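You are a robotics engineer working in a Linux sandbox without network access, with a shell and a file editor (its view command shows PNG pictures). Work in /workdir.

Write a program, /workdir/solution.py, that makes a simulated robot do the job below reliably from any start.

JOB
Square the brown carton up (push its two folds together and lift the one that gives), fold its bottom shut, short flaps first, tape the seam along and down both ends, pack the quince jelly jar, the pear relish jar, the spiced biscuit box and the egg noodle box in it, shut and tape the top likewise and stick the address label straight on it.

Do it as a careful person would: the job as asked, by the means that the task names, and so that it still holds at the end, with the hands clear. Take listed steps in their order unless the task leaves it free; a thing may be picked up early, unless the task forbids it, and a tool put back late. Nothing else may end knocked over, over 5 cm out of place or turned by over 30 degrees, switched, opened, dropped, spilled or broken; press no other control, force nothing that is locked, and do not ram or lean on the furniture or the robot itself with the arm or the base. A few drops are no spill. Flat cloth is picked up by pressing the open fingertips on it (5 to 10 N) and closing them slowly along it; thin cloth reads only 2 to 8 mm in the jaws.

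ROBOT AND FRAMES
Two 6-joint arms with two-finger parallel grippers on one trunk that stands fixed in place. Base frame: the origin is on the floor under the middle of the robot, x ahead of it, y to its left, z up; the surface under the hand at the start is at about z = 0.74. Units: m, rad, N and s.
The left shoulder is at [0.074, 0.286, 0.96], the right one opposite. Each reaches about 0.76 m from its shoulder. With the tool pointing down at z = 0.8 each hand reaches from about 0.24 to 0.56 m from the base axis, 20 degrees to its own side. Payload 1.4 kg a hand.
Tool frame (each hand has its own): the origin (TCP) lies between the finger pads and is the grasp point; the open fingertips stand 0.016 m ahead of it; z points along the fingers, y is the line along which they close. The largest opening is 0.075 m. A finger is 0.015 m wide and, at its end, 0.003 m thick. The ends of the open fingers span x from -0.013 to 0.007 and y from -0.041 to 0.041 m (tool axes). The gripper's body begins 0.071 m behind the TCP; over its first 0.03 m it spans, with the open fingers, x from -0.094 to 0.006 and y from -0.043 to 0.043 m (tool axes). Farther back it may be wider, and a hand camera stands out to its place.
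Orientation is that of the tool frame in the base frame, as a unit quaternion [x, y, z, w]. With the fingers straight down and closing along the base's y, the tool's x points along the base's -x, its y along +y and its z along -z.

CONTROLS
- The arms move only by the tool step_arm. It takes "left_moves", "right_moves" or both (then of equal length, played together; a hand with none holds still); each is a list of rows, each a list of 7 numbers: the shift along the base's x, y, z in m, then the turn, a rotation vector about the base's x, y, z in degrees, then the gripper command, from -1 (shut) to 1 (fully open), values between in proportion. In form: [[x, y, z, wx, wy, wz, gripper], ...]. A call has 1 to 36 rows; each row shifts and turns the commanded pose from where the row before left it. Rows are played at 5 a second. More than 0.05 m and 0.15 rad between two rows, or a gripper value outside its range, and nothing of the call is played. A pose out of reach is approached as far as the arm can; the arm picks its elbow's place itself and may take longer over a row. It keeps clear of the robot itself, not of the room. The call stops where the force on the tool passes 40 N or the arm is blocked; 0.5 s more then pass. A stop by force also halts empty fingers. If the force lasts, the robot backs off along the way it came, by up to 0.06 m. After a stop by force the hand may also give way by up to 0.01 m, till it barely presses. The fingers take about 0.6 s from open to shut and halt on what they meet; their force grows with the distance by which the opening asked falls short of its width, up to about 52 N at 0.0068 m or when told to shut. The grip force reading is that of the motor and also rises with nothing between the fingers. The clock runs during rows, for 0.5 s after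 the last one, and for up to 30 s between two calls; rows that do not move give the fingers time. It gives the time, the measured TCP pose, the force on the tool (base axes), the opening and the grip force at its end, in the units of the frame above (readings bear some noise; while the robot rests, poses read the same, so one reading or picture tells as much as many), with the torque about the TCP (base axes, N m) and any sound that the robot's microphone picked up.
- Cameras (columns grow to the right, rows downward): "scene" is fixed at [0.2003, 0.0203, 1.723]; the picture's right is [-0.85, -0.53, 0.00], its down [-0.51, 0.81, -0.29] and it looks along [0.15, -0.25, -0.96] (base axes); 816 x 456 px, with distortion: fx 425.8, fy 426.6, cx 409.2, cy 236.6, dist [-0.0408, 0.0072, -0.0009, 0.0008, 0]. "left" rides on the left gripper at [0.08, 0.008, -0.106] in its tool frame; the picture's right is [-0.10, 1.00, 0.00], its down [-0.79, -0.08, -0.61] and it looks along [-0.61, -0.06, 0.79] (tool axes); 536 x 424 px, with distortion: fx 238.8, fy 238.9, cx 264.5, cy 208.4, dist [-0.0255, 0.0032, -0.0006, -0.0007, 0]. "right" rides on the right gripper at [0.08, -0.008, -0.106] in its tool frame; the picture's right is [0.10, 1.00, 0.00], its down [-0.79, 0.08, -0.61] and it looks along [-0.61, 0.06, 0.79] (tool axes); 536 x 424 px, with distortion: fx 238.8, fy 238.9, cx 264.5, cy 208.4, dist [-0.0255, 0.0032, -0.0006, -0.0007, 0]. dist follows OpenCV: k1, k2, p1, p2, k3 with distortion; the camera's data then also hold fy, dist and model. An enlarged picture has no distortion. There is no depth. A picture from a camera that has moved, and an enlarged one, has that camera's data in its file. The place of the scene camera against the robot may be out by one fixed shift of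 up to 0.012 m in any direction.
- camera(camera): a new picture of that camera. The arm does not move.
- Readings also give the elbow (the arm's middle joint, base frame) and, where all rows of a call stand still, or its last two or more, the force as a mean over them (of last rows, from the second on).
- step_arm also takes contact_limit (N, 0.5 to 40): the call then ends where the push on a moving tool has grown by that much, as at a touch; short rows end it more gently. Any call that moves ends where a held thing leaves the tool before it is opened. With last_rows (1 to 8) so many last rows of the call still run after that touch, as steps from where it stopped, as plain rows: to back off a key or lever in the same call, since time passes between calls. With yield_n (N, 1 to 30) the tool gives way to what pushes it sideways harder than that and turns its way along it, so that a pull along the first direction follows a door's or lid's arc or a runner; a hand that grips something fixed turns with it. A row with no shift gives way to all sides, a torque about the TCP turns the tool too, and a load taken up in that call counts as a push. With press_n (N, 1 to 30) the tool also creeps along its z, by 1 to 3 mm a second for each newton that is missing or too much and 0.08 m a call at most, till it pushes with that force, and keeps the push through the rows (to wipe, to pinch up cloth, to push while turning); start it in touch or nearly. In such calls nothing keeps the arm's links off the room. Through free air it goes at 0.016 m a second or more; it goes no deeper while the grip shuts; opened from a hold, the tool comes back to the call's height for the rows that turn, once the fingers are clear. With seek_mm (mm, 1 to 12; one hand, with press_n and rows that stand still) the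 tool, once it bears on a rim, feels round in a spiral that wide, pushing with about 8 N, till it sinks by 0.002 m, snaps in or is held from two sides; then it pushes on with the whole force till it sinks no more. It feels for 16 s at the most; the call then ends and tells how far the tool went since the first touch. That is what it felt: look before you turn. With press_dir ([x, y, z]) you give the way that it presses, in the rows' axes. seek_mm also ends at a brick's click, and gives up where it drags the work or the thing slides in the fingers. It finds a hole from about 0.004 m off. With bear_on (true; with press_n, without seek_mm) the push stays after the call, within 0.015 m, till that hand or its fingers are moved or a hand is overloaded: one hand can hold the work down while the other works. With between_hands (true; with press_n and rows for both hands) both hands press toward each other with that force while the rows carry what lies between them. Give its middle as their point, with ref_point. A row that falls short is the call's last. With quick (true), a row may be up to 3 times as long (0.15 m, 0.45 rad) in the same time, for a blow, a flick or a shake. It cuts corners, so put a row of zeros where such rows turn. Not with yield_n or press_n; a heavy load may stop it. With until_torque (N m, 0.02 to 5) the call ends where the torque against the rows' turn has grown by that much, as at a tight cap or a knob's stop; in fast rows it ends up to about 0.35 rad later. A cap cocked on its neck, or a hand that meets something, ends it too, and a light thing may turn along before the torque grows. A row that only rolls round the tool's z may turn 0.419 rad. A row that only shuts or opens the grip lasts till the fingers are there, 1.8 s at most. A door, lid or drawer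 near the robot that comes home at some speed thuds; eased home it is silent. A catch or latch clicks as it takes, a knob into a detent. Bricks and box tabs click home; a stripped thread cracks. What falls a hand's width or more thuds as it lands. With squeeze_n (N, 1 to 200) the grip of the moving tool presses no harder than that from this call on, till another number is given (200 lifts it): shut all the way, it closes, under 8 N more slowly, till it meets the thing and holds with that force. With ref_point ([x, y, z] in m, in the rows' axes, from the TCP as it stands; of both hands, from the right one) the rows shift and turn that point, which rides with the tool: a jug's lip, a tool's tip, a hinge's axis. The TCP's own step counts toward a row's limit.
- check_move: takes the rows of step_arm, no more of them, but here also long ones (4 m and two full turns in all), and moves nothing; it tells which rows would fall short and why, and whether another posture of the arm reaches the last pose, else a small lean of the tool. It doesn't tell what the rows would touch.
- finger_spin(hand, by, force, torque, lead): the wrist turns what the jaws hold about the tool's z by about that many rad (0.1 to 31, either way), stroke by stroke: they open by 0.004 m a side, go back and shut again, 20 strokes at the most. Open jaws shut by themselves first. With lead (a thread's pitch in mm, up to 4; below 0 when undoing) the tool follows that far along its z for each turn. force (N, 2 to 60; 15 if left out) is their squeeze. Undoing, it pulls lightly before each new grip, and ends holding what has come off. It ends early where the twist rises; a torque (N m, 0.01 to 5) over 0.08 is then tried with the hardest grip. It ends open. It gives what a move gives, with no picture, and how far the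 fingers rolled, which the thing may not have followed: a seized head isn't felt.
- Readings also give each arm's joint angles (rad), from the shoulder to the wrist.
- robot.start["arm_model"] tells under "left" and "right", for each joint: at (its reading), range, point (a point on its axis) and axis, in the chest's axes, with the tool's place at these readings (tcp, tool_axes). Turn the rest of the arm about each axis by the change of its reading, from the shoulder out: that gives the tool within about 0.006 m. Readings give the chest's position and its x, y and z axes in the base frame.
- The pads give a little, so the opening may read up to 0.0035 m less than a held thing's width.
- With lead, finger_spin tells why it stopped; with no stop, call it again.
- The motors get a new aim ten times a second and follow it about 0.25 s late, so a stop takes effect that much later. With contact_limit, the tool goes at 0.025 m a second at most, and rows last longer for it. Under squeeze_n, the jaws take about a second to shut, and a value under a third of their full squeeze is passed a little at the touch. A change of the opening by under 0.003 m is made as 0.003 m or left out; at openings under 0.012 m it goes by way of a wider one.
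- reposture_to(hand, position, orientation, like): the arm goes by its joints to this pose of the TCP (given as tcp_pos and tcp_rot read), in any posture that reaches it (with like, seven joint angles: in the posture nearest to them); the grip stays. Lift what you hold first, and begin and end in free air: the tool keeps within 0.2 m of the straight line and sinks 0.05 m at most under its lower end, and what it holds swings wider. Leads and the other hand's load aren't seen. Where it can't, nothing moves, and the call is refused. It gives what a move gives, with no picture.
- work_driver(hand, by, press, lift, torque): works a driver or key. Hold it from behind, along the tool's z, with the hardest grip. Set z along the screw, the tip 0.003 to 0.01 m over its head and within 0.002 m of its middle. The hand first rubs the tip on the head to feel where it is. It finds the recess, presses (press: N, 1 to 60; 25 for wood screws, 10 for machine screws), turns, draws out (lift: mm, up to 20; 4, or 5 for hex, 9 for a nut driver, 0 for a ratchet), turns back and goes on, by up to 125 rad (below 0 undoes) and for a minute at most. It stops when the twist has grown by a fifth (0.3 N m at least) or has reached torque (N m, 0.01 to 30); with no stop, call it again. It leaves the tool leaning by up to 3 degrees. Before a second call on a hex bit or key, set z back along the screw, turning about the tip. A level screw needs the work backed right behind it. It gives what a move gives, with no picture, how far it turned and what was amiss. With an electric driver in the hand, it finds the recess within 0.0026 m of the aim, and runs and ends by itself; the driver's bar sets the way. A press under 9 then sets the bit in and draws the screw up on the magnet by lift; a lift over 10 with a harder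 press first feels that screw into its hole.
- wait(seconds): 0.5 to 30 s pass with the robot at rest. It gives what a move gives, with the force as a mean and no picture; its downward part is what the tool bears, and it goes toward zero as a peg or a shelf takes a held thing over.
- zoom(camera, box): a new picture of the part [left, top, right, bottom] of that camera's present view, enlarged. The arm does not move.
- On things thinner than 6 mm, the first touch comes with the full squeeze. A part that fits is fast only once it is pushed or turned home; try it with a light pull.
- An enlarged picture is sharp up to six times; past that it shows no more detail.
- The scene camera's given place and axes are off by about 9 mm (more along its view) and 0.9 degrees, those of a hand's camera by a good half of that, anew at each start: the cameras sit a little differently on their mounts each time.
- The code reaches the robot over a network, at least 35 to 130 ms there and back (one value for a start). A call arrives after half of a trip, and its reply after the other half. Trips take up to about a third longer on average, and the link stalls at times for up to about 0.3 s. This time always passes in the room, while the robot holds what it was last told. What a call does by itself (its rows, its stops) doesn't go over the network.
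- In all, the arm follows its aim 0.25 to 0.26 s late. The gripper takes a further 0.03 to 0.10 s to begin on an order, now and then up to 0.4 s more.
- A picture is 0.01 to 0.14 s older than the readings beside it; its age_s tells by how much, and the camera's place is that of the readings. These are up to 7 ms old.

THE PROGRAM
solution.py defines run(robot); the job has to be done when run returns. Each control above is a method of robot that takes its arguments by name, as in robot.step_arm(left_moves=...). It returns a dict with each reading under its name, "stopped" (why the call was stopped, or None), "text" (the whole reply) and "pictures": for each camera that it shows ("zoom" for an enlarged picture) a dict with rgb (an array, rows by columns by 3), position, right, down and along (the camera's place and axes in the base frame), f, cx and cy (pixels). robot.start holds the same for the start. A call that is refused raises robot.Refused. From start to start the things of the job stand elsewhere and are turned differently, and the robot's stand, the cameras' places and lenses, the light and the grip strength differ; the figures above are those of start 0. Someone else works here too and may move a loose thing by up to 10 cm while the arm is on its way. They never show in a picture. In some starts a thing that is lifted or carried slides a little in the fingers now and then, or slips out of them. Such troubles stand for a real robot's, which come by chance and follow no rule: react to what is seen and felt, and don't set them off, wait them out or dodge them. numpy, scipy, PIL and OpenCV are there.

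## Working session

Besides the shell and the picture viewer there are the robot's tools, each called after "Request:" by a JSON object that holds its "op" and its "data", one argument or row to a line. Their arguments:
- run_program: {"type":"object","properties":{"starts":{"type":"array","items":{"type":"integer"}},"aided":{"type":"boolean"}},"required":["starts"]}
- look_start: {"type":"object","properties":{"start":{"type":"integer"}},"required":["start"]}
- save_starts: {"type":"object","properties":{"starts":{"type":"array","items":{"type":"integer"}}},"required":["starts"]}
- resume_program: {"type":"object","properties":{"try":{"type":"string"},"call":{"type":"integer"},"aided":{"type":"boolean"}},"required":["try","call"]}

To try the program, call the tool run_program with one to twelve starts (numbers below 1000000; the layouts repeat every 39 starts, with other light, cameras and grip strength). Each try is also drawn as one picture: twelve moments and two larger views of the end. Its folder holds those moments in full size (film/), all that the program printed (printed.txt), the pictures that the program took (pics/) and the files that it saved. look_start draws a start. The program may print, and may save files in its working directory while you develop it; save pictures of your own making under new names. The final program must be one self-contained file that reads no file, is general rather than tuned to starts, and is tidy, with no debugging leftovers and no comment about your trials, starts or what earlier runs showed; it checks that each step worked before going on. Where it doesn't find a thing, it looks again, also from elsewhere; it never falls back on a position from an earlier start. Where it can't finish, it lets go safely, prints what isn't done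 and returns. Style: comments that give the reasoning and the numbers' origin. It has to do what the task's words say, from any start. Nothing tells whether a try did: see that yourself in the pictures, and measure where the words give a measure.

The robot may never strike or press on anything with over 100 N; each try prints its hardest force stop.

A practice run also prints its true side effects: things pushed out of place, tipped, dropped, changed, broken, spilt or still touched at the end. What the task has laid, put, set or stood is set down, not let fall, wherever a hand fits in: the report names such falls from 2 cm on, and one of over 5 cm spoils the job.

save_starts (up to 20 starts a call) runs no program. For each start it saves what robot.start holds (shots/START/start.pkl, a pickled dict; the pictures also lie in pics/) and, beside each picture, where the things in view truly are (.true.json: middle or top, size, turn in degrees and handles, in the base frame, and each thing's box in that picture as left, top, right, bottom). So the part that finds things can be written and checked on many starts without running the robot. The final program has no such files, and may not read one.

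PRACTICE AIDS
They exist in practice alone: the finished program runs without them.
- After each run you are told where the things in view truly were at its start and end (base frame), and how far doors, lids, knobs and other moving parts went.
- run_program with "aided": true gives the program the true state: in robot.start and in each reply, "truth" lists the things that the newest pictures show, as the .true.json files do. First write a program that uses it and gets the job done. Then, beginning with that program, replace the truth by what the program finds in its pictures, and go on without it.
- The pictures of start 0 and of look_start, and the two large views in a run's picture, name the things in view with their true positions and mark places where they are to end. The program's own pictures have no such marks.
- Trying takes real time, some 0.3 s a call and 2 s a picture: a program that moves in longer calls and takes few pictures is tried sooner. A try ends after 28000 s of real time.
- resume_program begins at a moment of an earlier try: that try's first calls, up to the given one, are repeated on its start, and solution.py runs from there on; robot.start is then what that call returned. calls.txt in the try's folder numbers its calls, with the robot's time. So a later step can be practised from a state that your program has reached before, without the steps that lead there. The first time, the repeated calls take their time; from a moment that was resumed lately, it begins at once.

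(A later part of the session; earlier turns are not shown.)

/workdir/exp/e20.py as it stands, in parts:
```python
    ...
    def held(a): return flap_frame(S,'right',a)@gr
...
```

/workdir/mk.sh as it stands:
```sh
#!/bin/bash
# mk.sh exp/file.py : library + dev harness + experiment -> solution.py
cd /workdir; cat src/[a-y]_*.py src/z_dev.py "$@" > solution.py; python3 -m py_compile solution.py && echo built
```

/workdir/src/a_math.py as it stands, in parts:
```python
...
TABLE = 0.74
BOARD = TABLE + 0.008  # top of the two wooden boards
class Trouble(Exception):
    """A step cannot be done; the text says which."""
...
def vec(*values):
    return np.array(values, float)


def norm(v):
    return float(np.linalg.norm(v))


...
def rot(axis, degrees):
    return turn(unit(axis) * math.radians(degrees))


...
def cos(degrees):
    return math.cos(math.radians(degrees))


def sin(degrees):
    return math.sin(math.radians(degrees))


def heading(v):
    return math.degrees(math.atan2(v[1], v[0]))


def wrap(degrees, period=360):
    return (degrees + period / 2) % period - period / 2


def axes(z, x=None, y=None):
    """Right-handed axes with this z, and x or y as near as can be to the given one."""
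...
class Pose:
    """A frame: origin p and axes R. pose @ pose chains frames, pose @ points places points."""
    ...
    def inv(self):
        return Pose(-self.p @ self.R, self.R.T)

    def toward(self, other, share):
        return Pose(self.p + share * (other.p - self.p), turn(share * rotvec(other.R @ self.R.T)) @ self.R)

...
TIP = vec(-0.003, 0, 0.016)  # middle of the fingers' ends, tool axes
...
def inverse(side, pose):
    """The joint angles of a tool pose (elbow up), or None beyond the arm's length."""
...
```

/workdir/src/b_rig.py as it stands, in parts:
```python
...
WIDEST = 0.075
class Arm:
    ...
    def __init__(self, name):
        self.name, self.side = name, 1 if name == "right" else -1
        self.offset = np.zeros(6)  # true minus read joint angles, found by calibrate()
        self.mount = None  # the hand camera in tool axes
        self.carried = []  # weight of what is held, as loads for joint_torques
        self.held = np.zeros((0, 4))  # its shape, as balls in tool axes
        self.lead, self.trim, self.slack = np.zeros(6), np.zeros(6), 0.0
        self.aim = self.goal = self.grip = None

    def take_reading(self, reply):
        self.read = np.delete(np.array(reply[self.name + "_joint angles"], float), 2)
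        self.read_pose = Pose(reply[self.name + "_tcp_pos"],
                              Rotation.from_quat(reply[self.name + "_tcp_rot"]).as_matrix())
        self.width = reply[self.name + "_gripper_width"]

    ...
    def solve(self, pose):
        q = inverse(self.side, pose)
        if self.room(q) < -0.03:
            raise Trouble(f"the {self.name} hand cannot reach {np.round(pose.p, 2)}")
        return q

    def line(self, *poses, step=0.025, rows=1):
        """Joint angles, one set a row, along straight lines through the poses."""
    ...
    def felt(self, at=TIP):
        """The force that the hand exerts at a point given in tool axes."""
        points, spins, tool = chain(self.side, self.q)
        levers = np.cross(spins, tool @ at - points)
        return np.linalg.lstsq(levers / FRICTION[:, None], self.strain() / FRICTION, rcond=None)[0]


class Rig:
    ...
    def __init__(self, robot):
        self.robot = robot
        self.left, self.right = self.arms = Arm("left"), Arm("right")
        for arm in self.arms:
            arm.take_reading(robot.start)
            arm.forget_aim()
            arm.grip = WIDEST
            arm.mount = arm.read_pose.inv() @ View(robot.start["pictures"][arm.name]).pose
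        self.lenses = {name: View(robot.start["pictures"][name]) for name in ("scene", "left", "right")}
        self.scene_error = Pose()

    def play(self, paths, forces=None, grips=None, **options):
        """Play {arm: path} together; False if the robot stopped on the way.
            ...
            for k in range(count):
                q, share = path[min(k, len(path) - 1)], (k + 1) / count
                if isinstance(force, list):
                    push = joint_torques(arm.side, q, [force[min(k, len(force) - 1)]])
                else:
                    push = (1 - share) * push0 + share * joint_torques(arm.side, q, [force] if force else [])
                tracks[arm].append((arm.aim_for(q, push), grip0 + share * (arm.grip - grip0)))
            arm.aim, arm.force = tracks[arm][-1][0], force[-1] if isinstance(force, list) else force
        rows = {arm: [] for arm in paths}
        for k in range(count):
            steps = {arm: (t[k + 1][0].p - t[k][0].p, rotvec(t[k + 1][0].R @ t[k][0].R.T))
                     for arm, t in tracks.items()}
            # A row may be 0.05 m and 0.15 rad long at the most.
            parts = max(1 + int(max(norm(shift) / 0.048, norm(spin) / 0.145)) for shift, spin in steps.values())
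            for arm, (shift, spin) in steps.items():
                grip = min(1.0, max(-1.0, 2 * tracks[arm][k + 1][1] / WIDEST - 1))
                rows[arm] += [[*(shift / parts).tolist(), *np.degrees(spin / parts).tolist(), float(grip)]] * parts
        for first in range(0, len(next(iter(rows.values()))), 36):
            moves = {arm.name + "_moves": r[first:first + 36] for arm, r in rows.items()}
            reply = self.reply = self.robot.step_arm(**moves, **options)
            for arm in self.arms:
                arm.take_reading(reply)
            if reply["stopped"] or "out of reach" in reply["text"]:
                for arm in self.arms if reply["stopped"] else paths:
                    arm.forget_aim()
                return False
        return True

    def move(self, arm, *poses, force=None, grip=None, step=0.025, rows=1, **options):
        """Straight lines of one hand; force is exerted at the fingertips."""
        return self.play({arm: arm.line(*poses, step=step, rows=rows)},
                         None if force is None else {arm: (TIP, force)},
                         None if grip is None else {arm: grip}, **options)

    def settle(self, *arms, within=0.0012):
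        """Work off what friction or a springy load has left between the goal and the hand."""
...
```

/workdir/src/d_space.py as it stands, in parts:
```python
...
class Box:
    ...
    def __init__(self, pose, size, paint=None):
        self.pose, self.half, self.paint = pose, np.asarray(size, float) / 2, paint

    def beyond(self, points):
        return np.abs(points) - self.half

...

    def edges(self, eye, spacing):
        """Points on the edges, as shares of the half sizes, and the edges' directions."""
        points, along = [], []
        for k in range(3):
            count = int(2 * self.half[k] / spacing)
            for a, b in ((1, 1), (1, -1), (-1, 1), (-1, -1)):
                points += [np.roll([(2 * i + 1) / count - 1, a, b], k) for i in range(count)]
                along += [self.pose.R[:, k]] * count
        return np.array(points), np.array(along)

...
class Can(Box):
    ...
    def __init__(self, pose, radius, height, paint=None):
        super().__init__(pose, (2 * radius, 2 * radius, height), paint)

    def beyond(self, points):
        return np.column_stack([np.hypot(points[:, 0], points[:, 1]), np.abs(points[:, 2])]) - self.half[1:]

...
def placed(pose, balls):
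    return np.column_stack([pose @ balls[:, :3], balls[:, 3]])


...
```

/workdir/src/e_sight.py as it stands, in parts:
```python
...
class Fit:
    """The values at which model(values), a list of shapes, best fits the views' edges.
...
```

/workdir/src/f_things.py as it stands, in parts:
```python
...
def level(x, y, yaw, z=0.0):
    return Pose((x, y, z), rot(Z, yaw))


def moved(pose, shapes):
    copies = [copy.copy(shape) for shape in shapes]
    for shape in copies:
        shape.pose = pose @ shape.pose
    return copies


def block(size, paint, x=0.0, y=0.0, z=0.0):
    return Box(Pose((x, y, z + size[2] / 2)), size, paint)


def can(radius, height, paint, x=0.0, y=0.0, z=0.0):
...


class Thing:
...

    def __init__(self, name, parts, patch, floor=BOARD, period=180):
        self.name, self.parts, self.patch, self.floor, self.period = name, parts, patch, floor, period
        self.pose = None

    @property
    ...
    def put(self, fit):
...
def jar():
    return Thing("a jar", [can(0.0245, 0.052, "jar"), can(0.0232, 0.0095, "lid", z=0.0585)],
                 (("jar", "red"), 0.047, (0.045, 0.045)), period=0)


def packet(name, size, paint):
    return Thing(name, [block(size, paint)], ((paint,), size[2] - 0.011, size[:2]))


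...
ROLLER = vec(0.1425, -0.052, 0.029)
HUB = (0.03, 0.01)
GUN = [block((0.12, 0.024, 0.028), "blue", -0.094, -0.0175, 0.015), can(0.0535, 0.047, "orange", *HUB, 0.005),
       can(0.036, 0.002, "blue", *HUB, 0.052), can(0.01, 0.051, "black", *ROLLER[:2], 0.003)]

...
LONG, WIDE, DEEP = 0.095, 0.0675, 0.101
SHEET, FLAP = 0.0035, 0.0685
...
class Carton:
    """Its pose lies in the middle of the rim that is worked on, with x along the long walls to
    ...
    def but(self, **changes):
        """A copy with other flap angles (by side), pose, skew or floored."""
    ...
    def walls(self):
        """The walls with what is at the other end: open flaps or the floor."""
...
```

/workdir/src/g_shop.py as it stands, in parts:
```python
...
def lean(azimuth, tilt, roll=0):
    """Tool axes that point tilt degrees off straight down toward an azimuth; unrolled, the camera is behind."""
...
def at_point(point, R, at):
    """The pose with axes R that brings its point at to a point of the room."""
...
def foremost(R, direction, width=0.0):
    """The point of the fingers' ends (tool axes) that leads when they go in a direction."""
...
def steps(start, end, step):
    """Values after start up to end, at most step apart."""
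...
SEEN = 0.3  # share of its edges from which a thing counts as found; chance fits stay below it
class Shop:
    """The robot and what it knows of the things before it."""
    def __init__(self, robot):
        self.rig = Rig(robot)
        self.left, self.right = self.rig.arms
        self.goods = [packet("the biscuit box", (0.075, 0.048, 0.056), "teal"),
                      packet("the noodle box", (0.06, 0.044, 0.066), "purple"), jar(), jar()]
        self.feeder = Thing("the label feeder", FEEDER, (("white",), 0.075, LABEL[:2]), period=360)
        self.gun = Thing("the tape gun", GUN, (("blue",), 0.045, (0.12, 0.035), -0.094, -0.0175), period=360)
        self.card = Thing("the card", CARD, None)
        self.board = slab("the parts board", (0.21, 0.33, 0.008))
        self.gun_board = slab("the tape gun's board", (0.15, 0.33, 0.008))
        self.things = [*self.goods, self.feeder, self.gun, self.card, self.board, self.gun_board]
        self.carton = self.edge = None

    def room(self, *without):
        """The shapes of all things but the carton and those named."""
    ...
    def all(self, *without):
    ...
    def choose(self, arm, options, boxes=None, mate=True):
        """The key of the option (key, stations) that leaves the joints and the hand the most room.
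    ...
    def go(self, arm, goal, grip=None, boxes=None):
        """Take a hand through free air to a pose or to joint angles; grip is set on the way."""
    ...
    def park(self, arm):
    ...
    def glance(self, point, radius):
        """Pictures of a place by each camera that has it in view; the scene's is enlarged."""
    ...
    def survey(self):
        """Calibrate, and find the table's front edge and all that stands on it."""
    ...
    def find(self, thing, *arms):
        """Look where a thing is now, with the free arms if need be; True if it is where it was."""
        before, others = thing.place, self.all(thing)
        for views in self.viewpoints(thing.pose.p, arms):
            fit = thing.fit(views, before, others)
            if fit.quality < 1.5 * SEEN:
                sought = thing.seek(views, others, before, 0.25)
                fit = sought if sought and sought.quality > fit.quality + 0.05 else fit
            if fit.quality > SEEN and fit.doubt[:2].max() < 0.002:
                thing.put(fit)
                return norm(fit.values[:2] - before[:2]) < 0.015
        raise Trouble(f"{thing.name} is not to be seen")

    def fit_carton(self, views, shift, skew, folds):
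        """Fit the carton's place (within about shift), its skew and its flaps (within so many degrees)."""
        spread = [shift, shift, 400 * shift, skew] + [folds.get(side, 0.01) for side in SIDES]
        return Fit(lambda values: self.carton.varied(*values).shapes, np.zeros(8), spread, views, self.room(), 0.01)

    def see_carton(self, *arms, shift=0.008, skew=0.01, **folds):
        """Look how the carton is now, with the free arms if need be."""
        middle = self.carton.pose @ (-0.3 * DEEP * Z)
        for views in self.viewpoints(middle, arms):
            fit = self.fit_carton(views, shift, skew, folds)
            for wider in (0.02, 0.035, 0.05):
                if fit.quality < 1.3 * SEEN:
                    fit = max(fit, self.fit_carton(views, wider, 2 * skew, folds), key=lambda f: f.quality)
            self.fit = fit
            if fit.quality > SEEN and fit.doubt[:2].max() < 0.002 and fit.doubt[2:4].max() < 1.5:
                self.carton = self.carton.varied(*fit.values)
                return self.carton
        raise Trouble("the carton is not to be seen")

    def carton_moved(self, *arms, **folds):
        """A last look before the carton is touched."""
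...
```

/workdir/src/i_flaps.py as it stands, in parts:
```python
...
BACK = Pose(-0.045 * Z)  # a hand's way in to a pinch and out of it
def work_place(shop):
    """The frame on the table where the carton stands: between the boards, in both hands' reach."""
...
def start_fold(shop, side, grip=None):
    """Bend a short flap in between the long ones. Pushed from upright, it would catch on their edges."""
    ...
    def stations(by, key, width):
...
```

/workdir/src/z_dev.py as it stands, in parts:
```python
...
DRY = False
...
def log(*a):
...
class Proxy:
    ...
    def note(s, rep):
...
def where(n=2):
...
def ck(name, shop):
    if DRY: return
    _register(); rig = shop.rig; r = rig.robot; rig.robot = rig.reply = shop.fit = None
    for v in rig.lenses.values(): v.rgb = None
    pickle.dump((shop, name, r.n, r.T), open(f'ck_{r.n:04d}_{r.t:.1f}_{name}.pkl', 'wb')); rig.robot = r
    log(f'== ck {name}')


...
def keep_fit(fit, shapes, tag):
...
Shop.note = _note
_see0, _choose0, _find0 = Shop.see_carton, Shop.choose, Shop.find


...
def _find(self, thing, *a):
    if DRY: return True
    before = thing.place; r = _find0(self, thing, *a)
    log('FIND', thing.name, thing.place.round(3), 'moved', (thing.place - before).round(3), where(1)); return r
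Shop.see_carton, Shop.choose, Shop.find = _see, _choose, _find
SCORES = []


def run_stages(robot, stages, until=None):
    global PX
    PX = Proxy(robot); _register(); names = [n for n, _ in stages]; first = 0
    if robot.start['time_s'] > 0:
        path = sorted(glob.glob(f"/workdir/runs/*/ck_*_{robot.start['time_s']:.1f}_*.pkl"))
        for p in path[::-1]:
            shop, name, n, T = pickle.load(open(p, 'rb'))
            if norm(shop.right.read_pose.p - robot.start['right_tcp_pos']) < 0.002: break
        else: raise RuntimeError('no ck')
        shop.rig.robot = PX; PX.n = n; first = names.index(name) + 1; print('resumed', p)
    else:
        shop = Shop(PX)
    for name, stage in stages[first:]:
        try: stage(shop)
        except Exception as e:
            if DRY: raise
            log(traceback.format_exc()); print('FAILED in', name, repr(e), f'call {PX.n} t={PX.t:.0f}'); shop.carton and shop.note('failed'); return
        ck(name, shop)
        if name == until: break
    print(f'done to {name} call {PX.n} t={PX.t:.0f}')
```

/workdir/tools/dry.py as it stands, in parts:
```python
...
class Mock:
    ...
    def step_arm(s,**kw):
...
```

View /workdir/view/m.png

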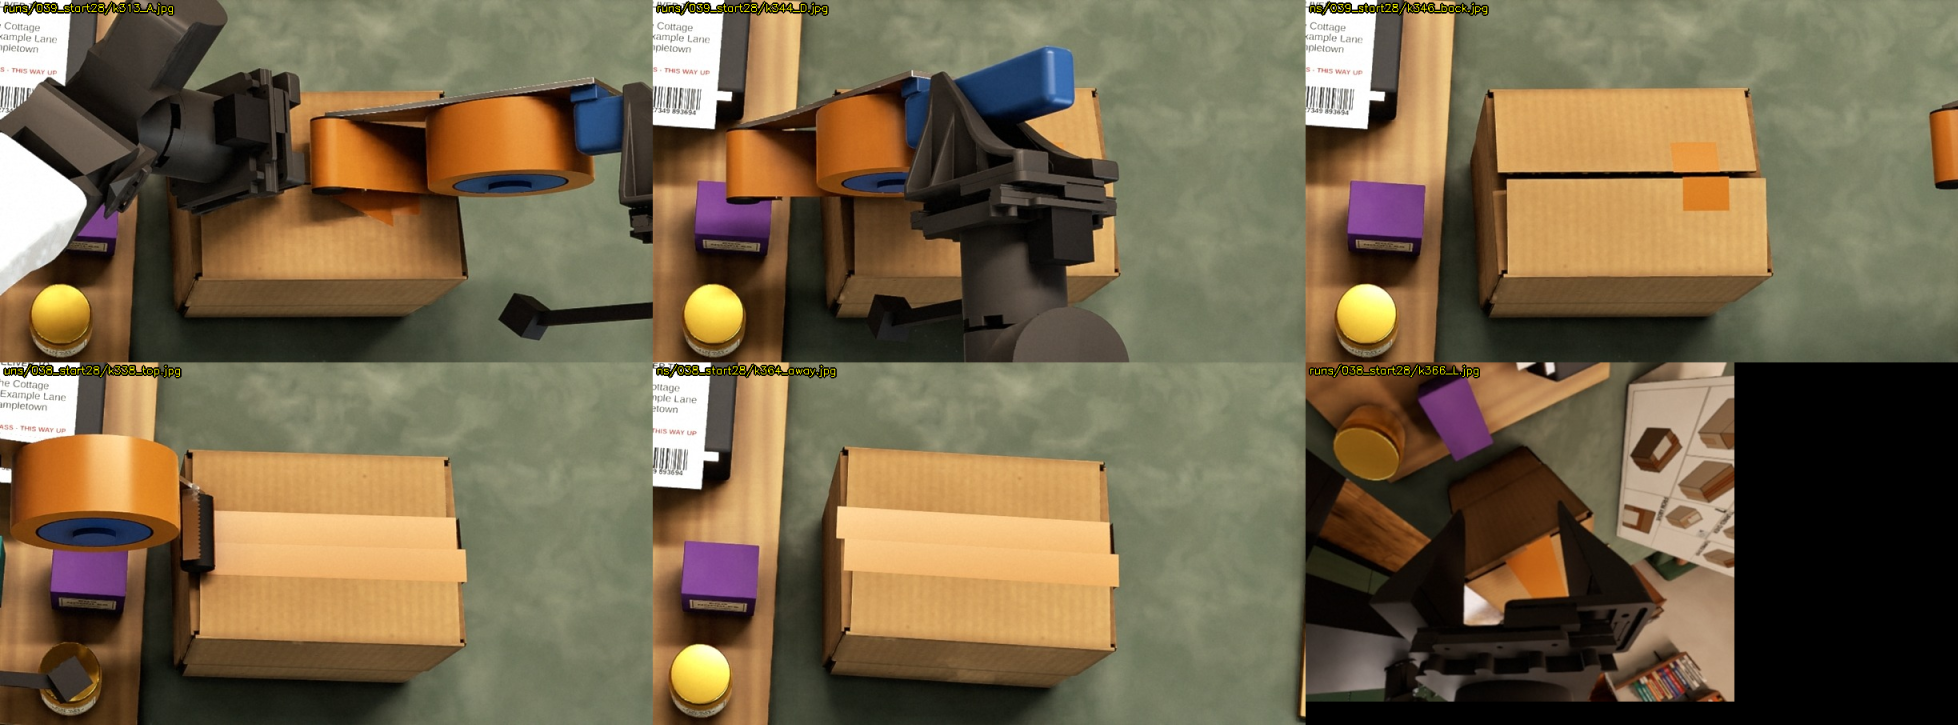

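```bash
cd /workdir && python3 - <<'E'
import re
def sub(f,a,b,n=1):
    s=open(f).read(); assert s.count(a)>=1,(f,a); open(f,'w').write(s.replace(a,b,n))
sub('src/b_rig.py','''        self.carried = []  # weight of what is held, as loads for joint_torques
        self.held = np.zeros((0, 4))  # its shape, as balls in tool axes
''','''        self.carry(None)
''')
sub('src/b_rig.py','''    def take_reading(self, reply):''','''    def carry(self, thing, hold=None):
        """Note what the hand holds, and that thing's frame in tool axes."""
        self.load, self.hold = thing, hold
        self.carried = [(hold @ thing.middle, -thing.weight * Z)] if thing else []
        self.held = placed(hold, thing.balls) if thing else np.zeros((0, 4))

    def take_reading(self, reply):''')
sub('src/b_rig.py','''        rows = {arm: [] for arm in paths}
''','''        rows, self.heard = {arm: [] for arm in paths}, ""
''')
sub('src/b_rig.py','''            reply = self.reply = self.robot.step_arm(**moves, **options)
''','''            reply = self.robot.step_arm(**moves, **options)
            self.heard += str(reply.get("heard") or "")
''')
sub('src/b_rig.py','''        self.scene_error = Pose()
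''','''        self.scene_error = Pose()
        self.heard = ""  # the sounds of the last path
''')
sub('src/d_space.py','''    def edges(self, eye, spacing):
        """Points on the edges, as shares''','''    def balls(self):
        """Balls that about fill it."""
        radius = max(0.012, self.half.min())
        spans = np.maximum(self.half - radius, 0)
        grid = np.stack(np.meshgrid(*(np.linspace(-s, s, 1 + math.ceil(s / radius) * 2) for s in spans)), -1).reshape(-1, 3)
        grid = grid[self.beyond(grid)[:, 0] < 1e-4 - min(radius, self.half[0])]
        return np.column_stack([self.pose @ grid, np.full(len(grid), radius)])

    def edges(self, eye, spacing):
        """Points on the edges, as shares''')
sub('src/f_things.py','''    def __init__(self, name, parts, patch, floor=BOARD, period=180):
        self.name, self.parts, self.patch, self.floor, self.period = name, parts, patch, floor, period
        self.pose = None
''','''    def __init__(self, name, parts, patch, floor=BOARD, period=180, weight=0.0, middle=(0, 0, 0.03)):
        self.name, self.parts, self.patch, self.floor, self.period = name, parts, patch, floor, period
        self.weight, self.middle = weight, vec(*middle)
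        self.pose = None

    @property
    def balls(self):
        return np.vstack([part.balls() for part in self.parts if part.half.min() > 0.002])
''')
sub('src/f_things.py','(0.045, 0.045)), period=0)','(0.045, 0.045)), period=0, weight=1.6)')
sub('src/f_things.py','size[2] - 0.011, size[:2]))','size[2] - 0.011, size[:2]), weight=0.8)')
sub('src/f_things.py','''can(0.01, 0.051, "black", *ROLLER[:2], 0.003)]''','''can(0.01, 0.051, "black", *ROLLER[:2], 0.003),
       block((0.05, 0.04, 0.047), None, 0.12, -0.018, 0.005)]''')
sub('src/g_shop.py','''-0.094, -0.0175), period=360)''','''-0.094, -0.0175), period=360,
                         weight=5.4, middle=(0.005, 0, 0.029))''')
sub('src/g_shop.py','''    def fit_carton(self''','''    def see_held(self, arm):
        """Look how a thing lies in the jaws, in whose plane it may have slid; False if it is not there."""
        thing, hold = arm.load, arm.hold

        def slid(values):
            return Pose((values[0], 0, values[1]), rot(Y, values[2])) @ hold

        views, arm.held = self.glance(arm.pose @ hold @ thing.middle, 0.2), arm.held[:0]
        for spread in (vec(0.003, 0.003, 3), vec(0.012, 0.01, 12)):
            fit = self.fit = Fit(lambda values: moved(arm.pose @ slid(values), thing.parts), np.zeros(3), spread, views, self.all(), 0.005)
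            if fit.quality > 1.3 * SEEN:
                break
        arm.carry(thing, slid(fit.values) if fit.quality > SEEN else hold)
        return fit.quality > SEEN

    def fit_carton(self''')
sub('src/z_dev.py','rig.robot = rig.reply = shop.fit = None','rig.robot = shop.fit = None')
sub('src/z_dev.py','''Shop.see_carton, Shop.choose''','''_held0 = Shop.see_held


def _held(self, arm):
    if DRY: return True
    hold, thing = arm.hold, arm.load; r = _held0(self, arm); f = self.fit
    keep_fit(f, moved(arm.pose @ Pose((f.values[0], 0, f.values[1]), rot(Y, f.values[2])) @ hold, thing.parts), 'held')
    log(f'HELD q={f.quality:.2f} n={len(getattr(f,"outlines",[]))} slid={(f.values * (1000, 1000, 1)).round(1)} +-{(f.doubt * (1000, 1000, 1)).round(1)} w={arm.width:.4f} F={arm.felt().round(1)}', where(1)); return r
Shop.see_held = _held
Shop.see_carton, Shop.choose''')
sub('src/z_dev.py',"""        shop.rig.robot = PX;""","""        fresh = Shop.__new__(Shop); fresh.__init__(PX)
        for new, old in [(fresh, shop), (fresh.rig, shop.rig), *zip(fresh.things, shop.things), *zip(fresh.rig.arms, shop.rig.arms)]:
            for k, v in new.__dict__.items():
                if k not in old.__dict__ or k in ('parts', 'weight', 'middle'): setattr(old, k, v)
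        shop.rig.robot = PX;""")
sub('src/z_dev.py',"""    before = thing.place; r = _find0(self, thing, *a)
    log('FIND', thing.name, thing.place.round(3), 'moved', (thing.place - before).round(3), where(1)); return r""","""    before = thing.place; r = _find0(self, thing, *a)
    log(f'FIND {thing.name} q={self.fit.quality:.2f}', thing.place.round(3), 'moved', ((thing.place - before) * (1000, 1000, 1)).round(), where(1)); return r""")
sub('src/g_shop.py','''            if fit.quality > SEEN and fit.doubt[:2].max() < 0.002:
                thing.put(fit)''','''            self.fit = fit
            if fit.quality > SEEN and fit.doubt[:2].max() < 0.002:
                thing.put(fit)''')
E
cat > src/j_tape.py <<'E'


# ---------------------------------------------------------------- picking up and setting down

def pick_up(shop, arm, thing, grip, width, squeeze, lift):
    """Take a thing that is so wide by a grip (the tool's pose in its frame); False if it has to be tried anew."""
    rig, opening = shop.rig, min(WIDEST, width + 0.026)
    shop.go(arm, thing.pose @ grip @ Pose(-0.055 * Z), grip=opening)
    if not shop.find(thing, arm) or norm(arm.pose.p - (thing.pose @ grip).p) > 0.07:
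        return False
    rig.move(arm, thing.pose @ grip @ Pose(-0.03 * Z), step=0.015)
    rig.settle(arm)
    rig.move(arm, thing.pose @ grip, step=0.01)
    rig.settle(arm)
    # Shut at full speed, a finger that meets the thing first would strike it.
    rig.move(arm, arm.target, grip=width - 0.004, rows=7, squeeze_n=squeeze)
    rig.move(arm, arm.target, grip=0, rows=3)
    shop.note("grip", thing.pose.p)
    if abs(arm.width - width) < 0.006:
        arm.carry(thing, arm.pose.inv() @ thing.pose)
        stood, thing.pose = thing.pose, None
        rig.move(arm, arm.target, rows=2)
        rig.move(arm, arm.target + lift * Z, step=0.012)
        if abs(arm.width - width) < 0.006:
            return True
        arm.carry(None)
        thing.pose = stood
    rig.move(arm, arm.target, grip=opening, rows=5)
    rig.move(arm, arm.target @ Pose(-0.055 * Z), step=0.015)
    shop.find(thing, arm)
    return False


def set_down(shop, arm, pose, above=0.05):
    """Lower the held thing onto its place, let that take the weight, and let go."""
    rig, thing, tool = shop.rig, arm.load, pose @ arm.hold.inv()
    shop.go(arm, tool + above * Z)
    rig.settle(arm)
    rig.move(arm, tool + 0.01 * Z, step=0.015)
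    rig.move(arm, tool, step=0.004)
    arm.carry(None)
    rig.play({arm: [arm.goal] * 3})
    thing.pose, arm.grip = pose, arm.width - 0.004
    shop.note("down", thing.pose.p)
    rig.move(arm, tool, grip=min(WIDEST, arm.width + 0.024), rows=7)
    rig.move(arm, tool @ Pose(-0.055 * Z), step=0.015)


# ---------------------------------------------------------------- the tape gun
# Only with the tool's x toward the roller can the wrist lean the gun as far as the work needs.
# The wrist does not roll far enough to take it so as it lies, so it is turned on its board first.

HANDLE = 0.024
WORKING = Pose((-0.057, -0.0175, 0.027), axes(-Z, x=X))
TURNING = Pose((-0.085, -0.0175, 0.027), axes(-Z, x=-X))


def grasp_stations(pose, grip):
    return [(pose @ grip, 0.05), (pose @ grip + 0.06 * Z, 0.05)]


def take_gun(shop):
    right, gun = shop.right, shop.gun
    for _ in range(6):
        if shop.gun_turns == 0:
            shop.gun_home = gun.pose
        if min(right.room(inverse(1, pose)) for pose, _ in grasp_stations(gun.pose, WORKING)) > 0.05:
            if pick_up(shop, right, gun, WORKING, HANDLE, 200, 0.07):
                shop.gun_rest = right.target @ right.hold - 0.07 * Z
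                return
        elif pick_up(shop, right, gun, TURNING, HANDLE, 200, 0.025):
            shop.gun_turns += 1
            board, hub = shop.gun_board.pose, right.target @ right.hold @ vec(*HUB, 0)
            along = np.clip((hub - board.p) @ board.R[:, 1], -0.06, 0.06)
            rests = [level(*(board @ vec(0, along + shift, 0))[:2], yaw, BOARD) @ Pose(-vec(*HUB, 0))
                     for yaw in range(20, 76, 5) for shift in (-0.04, -0.02, 0, 0.02, 0.04)]
            rest = shop.choose(right, [(rest, grasp_stations(rest, TURNING) + grasp_stations(rest, WORKING)) for rest in rests],
                               shop.all(shop.gun_board))
            set_down(shop, right, rest, 0.025)
    raise Trouble("the right hand does not get hold of the tape gun")


def return_gun(shop):
    for _ in range(4):
        if pick_up(shop, shop.right, shop.gun, TURNING, HANDLE, 200, 0.025):
            set_down(shop, shop.right, shop.gun_home, 0.025)
            return
    raise Trouble("the tape gun is not back in its place")


# ---------------------------------------------------------------- taping
# A station of the roller is its x and z in the rim's frame, how far the gun leans from level
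# toward the right, and the force along x and z. Tape sticks where the roller presses with 3 N
# or more; it rips as it comes off the roll, and snaps on the blade as the gun is lifted away.

ON_TOP, ON_END = SHEET / 2 + 0.01, LONG + SHEET + 0.01
TOP_LEAN, END_LEAN = 60, 125


def gun_hand(shop, x, z, tilt):
    return shop.carton.pose @ Pose((x, 0, z), rot(Y, tilt) @ rot(X, 90)) @ Pose(-ROLLER) @ shop.right.hold.inv()


def roll(shop, *stations):
    """Take the roller from the first station through the others; True if tape came off."""
    right, rows = shop.right, []
    for start, end in zip(np.array(stations), np.array(stations[1:])):
        count = max(2, (np.abs(end - start) / (0.008, 0.008, 5, 2, 2)).max())
        rows += [start + share * (end - start) for share in steps(0, 1, 1 / count)]
    shop.rig.play({right: [right.solve(gun_hand(shop, *row[:3])) for row in rows]},
                  {right: [(right.hold @ ROLLER, shop.carton.pose.R @ vec(row[3], 0, row[4])) for row in rows]})
    log('ROLL', np.round(stations[-1], 3), (shop.carton.pose.inv() @ (right.pose @ right.hold @ ROLLER)).round(3), (right.felt(right.hold @ ROLLER) @ shop.carton.pose.R).round(1))
    return "rip" in shop.rig.heard


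def bring_gun(shop, x, z, tilt):
    """Hold the roller at a station, and look again at both the gun and the carton."""
    shop.go(shop.right, gun_hand(shop, x, z, tilt))
    shop.see_held(shop.right)
    shop.see_carton(skew=2)
    shop.rig.move(shop.right, gun_hand(shop, x, z, tilt), rows=2)
    shop.rig.settle(shop.right)


def cut(shop, x, tilt):
    roll(shop, (x, ON_TOP, tilt, 0, -7), (x, ON_TOP, tilt, 0, 0), (x, ON_TOP + 0.02, tilt, 0, 0))
    shop.rig.move(shop.right, gun_hand(shop, x, 0.08, tilt), gun_hand(shop, x + 0.12, 0.11, tilt))


def tape_seam(shop):
    """Roll tape along the seam; the left hand makes way once the roller holds the flaps down."""
    rig, left = shop.rig, shop.left
    start, end = LONG - 0.006, 0.006 - LONG
    bring_gun(shop, start, ON_TOP + 0.02, TOP_LEAN)
    roll(shop, (start, ON_TOP + 0.02, TOP_LEAN, 0, 0), (start, ON_TOP, TOP_LEAN, 0, 0), (start, ON_TOP, TOP_LEAN, 0, -8),
         (0.04, ON_TOP, TOP_LEAN, 0, -8))
    rig.move(left, left.target, force=-2 * Z, rows=3)
    rig.move(left, left.target + 0.015 * Z, left.target + 0.03 * Z - 0.12 * shop.carton.pose.R[:, 0], rows=3)
    shop.park(left)
    roll(shop, (0.04, ON_TOP, TOP_LEAN, 0, -8), (end, ON_TOP, TOP_LEAN - 15, 0, -7))
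    cut(shop, end, TOP_LEAN - 15)
    shop.see_carton(near=5, far=5)
    shop.note("seam")


def brace(shop):
    """Straddle the upper left edge: one finger holds the carton down, the other backs its end wall."""
    rig, left, rim = shop.rig, shop.left, shop.carton.pose
    options = []
    for tilt in (35, 45, 55, 62):
        for sign in (1, -1):
            for askew in (0, 10, 20):
                R = rot(Z, askew) @ axes(X * sin(tilt) - Z * cos(tilt), x=sign * Y)
                pose = rim @ at_point(vec(0.02 * cos(tilt) - LONG - SHEET, 0, SHEET / 2 - 0.02 * sin(tilt)), R, TIP)
                options.append((pose, [(pose, 0.04, *shop.carton.shapes), (pose @ BACK, 0.04)]))
    pose = shop.choose(left, options)
    shop.go(left, pose @ BACK, grip=0.04)
    if shop.carton_moved():
        return brace(shop)
    rig.move(left, pose + 0.008 * Z - 0.008 * rim.R[:, 0], step=0.012)
    rig.settle(left)
    rig.move(left, pose - 0.003 * rim.R[:, 0], force=-2 * Z, rows=4)
    rig.move(left, pose, force=-7 * Z + 1.5 * rim.R[:, 0], rows=4)


def tape_end(shop):
    """Roll tape up the right end wall, and on over the seam's tape."""
    rig, left = shop.rig, shop.left
    low, high, start = -0.048, -0.008, LONG - 0.006
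    shop.go(shop.right, gun_hand(shop, ON_END + 0.04, 0.03, END_LEAN))
    brace(shop)
    bring_gun(shop, ON_END + 0.015, low, END_LEAN)
    roll(shop, (ON_END + 0.015, low, END_LEAN, 0, 0), (ON_END, low, END_LEAN, -2, 0))
    rig.play({left: [left.goal]}, {left: (TIP, -7 * Z + 3.5 * shop.carton.pose.R[:, 0])})
    roll(shop, (ON_END, low, END_LEAN, -2, 0), (ON_END, low, END_LEAN, -5.5, 0))
    for a, b in zip(np.linspace(low, high, 5), np.linspace(low, high, 5)[1:]):
        roll(shop, (ON_END, a, END_LEAN, -5.5, 0), (ON_END, b, END_LEAN, -5.5, 0))
    shop.note("wall")
    roll(shop, (ON_END, high, END_LEAN, -5.5, 0), (ON_END, high, END_LEAN, -2, 0))
    rig.play({left: [left.goal]}, {left: (TIP, -7 * Z)})
    roll(shop, (ON_END, high, END_LEAN, -2, 0), (ON_END + 0.008, high, END_LEAN, 0, 0), (ON_END + 0.006, ON_TOP + 0.012, END_LEAN - 15, 0, 0),
         (start, ON_TOP + 0.014, TOP_LEAN, 0, 0))
    shop.see_carton()
    roll(shop, (start, ON_TOP + 0.014, TOP_LEAN, 0, 0), (start, ON_TOP, TOP_LEAN, 0, 0), (start, ON_TOP, TOP_LEAN, 0, -7),
         (0.05, ON_TOP, TOP_LEAN, 0, -7))
    cut(shop, 0.05, TOP_LEAN)
    rig.move(left, left.target, rows=3)
    rig.move(left, left.target @ BACK, step=0.012)
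    shop.note("end")


# ---------------------------------------------------------------- turning the carton with both hands

def quarter_turn(shop):
    """Turn the standing carton clockwise about its middle, with a fingertip of each hand on opposite walls."""
    rig, carton = shop.rig, shop.carton
    start = carton.pose
    quarters = round(wrap(heading(start.R[:, 0])) / 90)
    deep, wide = (WIDE, LONG) if quarters % 2 else (LONG, WIDE)
    end = level(*work_place(shop).p[:2] + (0.01, 0), 90 * quarters - 90, start.p[2])

    def touch(arm, share, gap=0.0):
        """Where and which way a fingertip pushes."""
        frame = start.toward(end, share) @ Pose(R=rot(Z, -90 * quarters))
        return frame @ vec(arm.side * (deep + SHEET + gap), arm.side * (0.02 - wide), -0.025), -arm.side * frame.R[:, 0]

    def hand(arm, key, share, gap=0.0):
        R, (point, push) = rot(Z, -90 * share * key[1]) @ key[0], touch(arm, share, gap)
        return at_point(point, R, foremost(R, push))

    keys = {}
    for arm in rig.arms:
        options = [(lean(azimuth, tilt, roll), follows) for azimuth in range(-180, 180, 30) for tilt in (15, 30, 45, 60)
                   for roll in range(-90, 91, 45) for follows in (0, 0.5, 1)]
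        states = [(share, gap, carton.but(pose=start.toward(end, share)).shapes) for share, gap in ((1, 0), (0, 0), (0.33, 0), (0.67, 0), (0, 0.015))]
        keys[arm] = shop.choose(arm, [(key, [(hand(arm, key, share, gap), 0, *shapes) for share, gap, shapes in states]) for key in options], mate=False)
    for arm in rig.arms:
        shop.go(arm, hand(arm, keys[arm], 0, 0.015), grip=0)
    if shop.carton_moved():
        return quarter_turn(shop)
    rig.settle(*rig.arms)
    rig.play({arm: arm.line(hand(arm, keys[arm], 0), rows=4) + [arm.solve(hand(arm, keys[arm], share)) for share in steps(0, 1, 0.05)] for arm in rig.arms})
    rig.settle(*rig.arms, within=0.002)
    rig.play({arm: arm.line(hand(arm, keys[arm], 1, 0.015), hand(arm, keys[arm], 1, 0.02) + 0.05 * Z, step=0.015) for arm in rig.arms})
    shop.carton = carton.but(pose=end)
    shop.see_carton(shift=0.012)


def half_turn(shop):
    quarter_turn(shop)
    quarter_turn(shop)
    shop.carton = shop.carton.but(pose=shop.carton.pose @ Pose(R=rot(Z, 180)))


def lay_over(shop):
    """Clamp the standing carton between the fingertips, and lay it on its far wall with the open end toward the robot.

    It is held near the wall that has to come up, so that its own weight helps it over."""
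    rig, carton = shop.rig, shop.carton
    pivot, place = vec(0, -0.045, -0.05), work_place(shop)
    lying = carton.but(pose=place @ Pose(0.075 * Y, rot(X, -90)))
    lying = lying.but(pose=lying.pose + (TABLE - lying.lowest) * Z)

    def state(share):
        R = carton.pose.toward(lying.pose, share).R
        moving = carton.but(pose=at_point((1 - share) * (carton.pose @ pivot) + share * (lying.pose @ pivot), R, pivot))
        return moving.but(pose=moving.pose + (TABLE - moving.lowest + 0.012 * sin(180 * share) ** 0.5) * Z)

    def hand(arm, key, share, gap=0.0):
        frame = frames[share]
        R = frame.R @ rot(X, max(0, 90 * share - key[1])) @ key[0]
        return at_point(frame @ (pivot + arm.side * (LONG + SHEET + gap) * X), R, foremost(R, -arm.side * frame.R[:, 0]))

    shares = np.linspace(0, 1, 21)
    frames, keys = {share: state(share).pose for share in shares}, {}
    for arm in rig.arms:
        options = [(rot(X, raised) @ axes(-arm.side * X * cos(slant) - Z * sin(slant), x=-Y) @ rot(Z, roll), follows)
                   for slant in (35, 45, 55) for raised in range(15, 91, 15) for roll in (-90, 0, 90) for follows in (70,)]
        states = [(share, gap, state(share).shapes) for share, gap in ((0, 0.02), (1, 0.02), *((share, 0) for share in shares[::5]))]
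        keys[arm] = shop.choose(arm, [(key, [(hand(arm, key, share, gap), 0, *shapes) for share, gap, shapes in states]) for key in options], mate=False)
    for arm in rig.arms:
        shop.go(arm, hand(arm, keys[arm], 0, 0.02), grip=0)
    if shop.carton_moved():
        return lay_over(shop)
    rig.settle(*rig.arms)

    def both(shares, gap, squeeze, press=0):
        rig.play({arm: arm.line(*(hand(arm, keys[arm], share, gap) for share in shares)) for arm in rig.arms},
                 {arm: (TIP, -arm.side * squeeze * place.R[:, 0] - press * Z) for arm in rig.arms})

    for gap in (0.005, 0):
        both([0] * 3, gap, 0)
    both([0] * 4, 0, 5)
    shop.note("clamped")
    both(shares[1:11], 0, 5)
    shop.note("half")
    both(shares[11:], 0, 5)
    both([1] * 3, 0, 5, 1.5)
    shop.note("laid")
    both([1] * 3, 0, 0)
    both([1] * 3, 0.02, 0)
    rig.play({arm: arm.line(arm.target + 0.05 * Z) for arm in rig.arms})
    shop.carton = Carton(lying.pose @ Pose(-DEEP * Z, rot(X, 180)), -carton.skew, floored=True)
    shop.park(shop.left)
    shop.see_carton(shop.right, shift=0.012)
E
sed -i 's/        self.carton = self.edge = None/        self.carton = self.edge = self.gun_home = self.gun_rest = None\n        self.gun_turns = 0/' src/g_shop.py
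cat > exp/s1.py <<'E'


def gun_down(s): set_down(s, s.right, s.gun_rest)
STAGES = [('survey', lambda s: s.survey()), ('slide', slide_to_board), ('open', open_carton), ('stand', stand_up), ('square', square_up),
  ('pre', lambda s: (start_fold(s, 'right', s.grip), start_fold(s, 'left'))), ('shorts', press_shorts), ('longs', press_longs),
  ('gun', take_gun), ('seam', tape_seam), ('end1', tape_end), ('down1', gun_down), ('spin', half_turn), ('gun2', take_gun), ('end2', tape_end), ('down2', gun_down),
  ('lay', lay_over), ('stand2', stand_up)]
def run(robot): run_stages(robot, STAGES)
E
cat > tools/drypatch.py <<'E'
_pu=pick_up
def pick_up(shop,arm,thing,grip,width,*a):
    arm.mock_w=width; return _pu(shop,arm,thing,grip,width,*a)
_sd=set_down
def set_down(shop,arm,*a,**k):
    r=_sd(shop,arm,*a,**k); arm.mock_w=0.003; return r
E
./mk.sh exp/s1.py && export OMP_NUM_THREADS=1 && time python3 tools/dry.py -v 0 | awk '/hold_longs/{on=1} on' | cut -c1-170 | grep -v '^NOTE\|^ROLL'
```

```text
builtTraceback (most recent call last):
  File "/workdir/tools/dry.py", line 51, in <module>
    res=[one(n,v) for n in ns] if len(ns)==1 else mp.get_context('fork').Pool(2).starmap(one,[(n,v) for n in ns],1)
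         ~~~^^^^^
  File "/workdir/tools/dry.py", line 40, in one
    g=runpy.run_path('/workdir/solution.py'); G=g['run'].__globals__; G['DRY']=True; mk=Mock(n); S=G['Shop']
  File "<frozen runpy>", line 294, in run_path
  File "<frozen runpy>", line 98, in _run_module_code
  File "<frozen runpy>", line 88, in _run_code
  File "/workdir/solution.py", line 2204, in <module>
    _see0, _choose0, _find0 = _held0 = Shop.see_held
    ^^^^^^^^^^^^^^^^^^^^^^^
TypeError: cannot unpack non-iterable function object

real	0m0.891s
user	0m0.543s
sys	0m0.137s
```

```bash
cd /workdir && python3 - <<'E'
s=open('src/z_dev.py').read()
a=s.index('_see0, _choose0, _find0 = _held0'); b=s.index('Shop.see_carton, Shop.choose, Shop.find\n')
blk=s[a+len('_see0, _choose0, _find0 = '):b]
s=s[:a]+'_see0, _choose0, _find0 = '+s[b:]
s=s.replace('SCORES = []\n',blk+'SCORES = []\n')
open('src/z_dev.py','w').write(s)
E
./mk.sh exp/s1.py && export OMP_NUM_THREADS=1 && time python3 tools/dry.py -v 0 | awk '/hold_longs/{on=1} on' | cut -c1-170 | grep -v '^NOTE\|^ROLL'
```

```text
built
choose l 1.24 #2/4 az=-90 tilt=65 x=[-0.   0.4 -0.9] 0.0s  <hold_longs:1823>
choose r 0.92 #19/60 az=0 tilt=0 x=[-0.8 -0.6  0. ] 0.0s  <take_gun:1905>
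choose l 1.34 #9/24 az=-90 tilt=45 x=[-1. -0.  0.] 0.0s  <brace:1984>
choose l 1.11 #349/720 az=-75 tilt=60 x=[ 0.6  0.5 -0.6] 0.1s  <quarter_turn:2044>
choose r -0.37 #544/720 az=45 tilt=15 x=[-1.   0.  -0.2] 0.3s s1:touch6 -0.004, s2:touch6 -0.002, s3:touch6 -0.001 <quarter_turn:2044>
choose l 1.12 #349/720 az=-75 tilt=60 x=[ 0.6  0.5 -0.6] 0.1s  <quarter_turn:2044>
choose r -0.04 #483/720 az=60 tilt=15 x=[-1.  -0.2 -0.2] 0.3s s1:touch8 -0.001, s1:touch0 0.001, s2:touch8 0.003 <quarter_turn:2044>
choose l 1.34 #9/24 az=-90 tilt=45 x=[-1. -0.  0.] 0.0s  <brace:1984>
choose l 1.03 #11/54 az=-59 tilt=73 x=[ 0.7  0.6 -0.4] 0.0s  <lay_over:2088>
choose r 1.17 #50/54 az=36 tilt=78 x=[-0.6  0.8  0.1] 0.0s  <lay_over:2088>
choose r 1.23 #9/18 az=0 tilt=47 x=[ 0. -1.  0.] 0.0s  <take_flap:1613>
done to stand2 call 210 t=516
ok 1 of 1 time 516
<take_flap:1613 take_short:1677> median 0.56 worst 0.09(0) 1.02(0)
<press_shorts:1764 run_stages:2278> median 0.65 worst 0.65(0)
<quarter_turn:2044 half_turn:2058> median 0.37 worst -0.37(0) 1.11(0)
<quarter_turn:2044 half_turn:2059> median 0.54 worst -0.04(0) 1.12(0)
real	0m13.841s
user	0m13.697s
sys	0m0.048s
```

```bash
cd /workdir && python3 - <<'E'
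s=open('src/j_tape.py').read()
a=s.index('def quarter_turn'); b=s.index('def lay_over')
s=s[:a]+'''def pin_top(shop, *places):
    """Press the right fingertips on the middle of the carton's top, whence they can go to these places."""
    right = shop.right
    for _ in range(4):
        middle = shop.carton.pose @ (SHEET / 2 * Z)
        R = shop.choose(right, [(R, [(at_point(point, R, foremost(R, -Z)), 0) for point in (middle, middle + 0.04 * Z, *places)])
                                for R in (lean(bearing(right, middle), tilt, roll) for tilt in (3, 10, 20) for roll in (-60, -30, 0))])
        shop.go(right, at_point(middle + 0.025 * Z, R, foremost(R, -Z)), grip=0)
        if not shop.carton_moved():
            break
    shop.rig.settle(right)
    shop.rig.move(right, right.target - 0.025 * Z, step=0.008)
    shop.rig.move(right, right.target, force=-5 * Z, rows=3)


def quarter_turn(shop):
    """Push the carton clockwise round the right fingertips, which draw it onto the work place."""
    rig, left, right, carton = shop.rig, shop.left, shop.right, shop.carton
    start, pin = carton.pose, right.target
    quarters = round(heading(start.R[:, 0]) / 90)
    deep, wide = (WIDE, LONG) if quarters % 2 else (LONG, WIDE)
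    end = level(*work_place(shop).p[:2], 90 * quarters - 90, start.p[2])

    def hand(key, share, gap=0.0):
        frame, R = start.toward(end, share) @ Pose(R=rot(Z, -90 * quarters)), rot(Z, -90 * share * key[1]) @ key[0]
        return at_point(frame @ vec(-deep - SHEET - gap, wide - 0.018, -0.025), R, foremost(R, frame.R[:, 0]))

    keys = [(lean(azimuth, tilt, roll), follows) for azimuth in range(-90, 1, 15) for tilt in (30, 45, 60)
            for roll in range(-90, 91, 45) for follows in (0, 0.3, 0.6)]
    states = [(share, gap, carton.but(pose=start.toward(end, share)).shapes) for share, gap in ((1, 0), (0, 0), (0.33, 0), (0.67, 0), (0, 0.015))]
    key = shop.choose(left, [(key, [(hand(key, share, gap), 0, *shapes) for share, gap, shapes in states]) for key in keys])
    shop.go(left, hand(key, 0, 0.015), grip=0)
    rig.move(left, hand(key, 0), rows=4)
    shares = steps(0, 1, 0.05)
    rig.play({left: [left.solve(hand(key, share)) for share in shares],
              right: [right.solve(pin + share * (end.p - start.p)) for share in shares]}, {right: right.force})
    rig.settle(left, within=0.002)
    rig.move(left, hand(key, 1, 0.025), step=0.015)
    shop.carton = carton.but(pose=end)
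    shop.see_carton(shift=0.012)


def half_turn(shop):
    pin_top(shop, vec(*work_place(shop).p[:2], shop.carton.pose.p[2]))
    quarter_turn(shop)
    quarter_turn(shop)
    shop.rig.move(shop.right, shop.right.target + 0.05 * Z, step=0.015)
    shop.carton = shop.carton.but(pose=shop.carton.pose @ Pose(R=rot(Z, 180)))


'''+s[b:]
open('src/j_tape.py','w').write(s)
E
./mk.sh exp/s1.py && export OMP_NUM_THREADS=1 && time python3 tools/dry.py 0 2 16 23 31 34
```

```text
built
FAIL [2, 16] right hand cannot reach [] take_gun:1899 pick_up:3 pick_up:1836 go:1290 solve:244
ok 4 of 6 time 415
<pin_lower_flap:1507 push_folds:1545> median 1.0 worst 0.58(23) 0.97(31) 0.99(16) 1.02(34) 1.03(0)
<take_flap:1613 take_short:1677> median 0.09 worst -0.34(31) 0.09(0) 0.09(2) 0.09(16) 0.09(23)
<take_flap:1613 square_up:1689> median 1.02 worst 0.37(16) 0.7(23) 1.0(2) 1.04(0) 1.16(31)
<press_shorts:1764 run_stages:2287> median 0.65 worst 0.65(0) 0.65(2) 0.65(16) 0.65(23) 0.65(31)
real	0m43.293s
user	1m13.078s
sys	0m0.115s
```

```bash
cd /workdir && python3 - <<'E'
s=open('src/j_tape.py').read()
a=s.index('TURNING = '); b=s.index('# ---------------------------------------------------------------- taping')
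s=s[:a]+'''TURNING = [Pose((-0.08, -0.0175, 0.027), rot(Y, -tilt) @ axes(-Z, x=-X)) for tilt in (0, 15, 30)]


def grasp_stations(pose, grip):
    return [(pose @ grip, 0.05), (pose @ grip @ Pose(-0.055 * Z), 0.05), (pose @ grip + 0.03 * Z, 0.05)]


def shift_gun(shop, places, then=()):
    """Lay the gun on the best of the places, where the grips then will be within reach."""
    right, gun = shop.right, shop.gun
    grip, place = shop.choose(right, [((grip, place), grasp_stations(gun.pose, grip) + [station for each in (grip, *then)
                                                                                      for station in grasp_stations(place, each)])
                                      for grip in TURNING for place in places], shop.all(gun, shop.gun_board))
    if not pick_up(shop, right, gun, grip, HANDLE, 200, 0.025):
        return False
    set_down(shop, right, place, 0.025)
    return True


def take_gun(shop):
    right, gun, board = shop.right, shop.gun, shop.gun_board.pose
    shop.find(gun)
    shop.gun_home = shop.gun_home or gun.pose
    for _ in range(6):
        if min(right.room(inverse(1, pose)) for pose, _ in grasp_stations(gun.pose, WORKING)) < 0.05:
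            shift_gun(shop, [level(*(board @ (along * Y))[:2], yaw, BOARD) @ Pose(-vec(*HUB, 0))
                             for yaw in range(20, 76, 5) for along in np.arange(-0.08, 0.081, 0.02)], [WORKING])
        elif pick_up(shop, right, gun, WORKING, HANDLE, 200, 0.07):
            shop.gun_rest = right.target @ right.hold - 0.07 * Z
            return
    raise Trouble("the right hand does not get hold of the tape gun")


def return_gun(shop):
    if not any(shift_gun(shop, [shop.gun_home]) for _ in range(4)):
        raise Trouble("the tape gun is not back in its place")


'''+s[b:]
open('src/j_tape.py','w').write(s)
E
sed -i '/self.gun_turns = 0/d' src/g_shop.py
./mk.sh exp/s1.py && export OMP_NUM_THREADS=1 && time python3 tools/dry.py 2 16 24 15
```

```text
built
ok 4 of 4 time 517
<pin_lower_flap:1506 push_folds:1544> median 0.82 worst 0.61(24) 0.65(15) 0.99(16) 1.12(2)
<take_flap:1612 take_short:1676> median 0.56 worst 0.09(2) 0.09(15) 0.09(16) 0.09(24) 1.02(2)
<take_flap:1612 square_up:1688> median 0.7 worst 0.37(16) 0.7(15) 0.7(24) 1.0(2)
<press_shorts:1763 run_stages:2288> median 0.65 worst 0.65(2) 0.65(15) 0.65(16) 0.65(24)
real	0m32.105s
user	0m59.252s
sys	0m0.090s
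```

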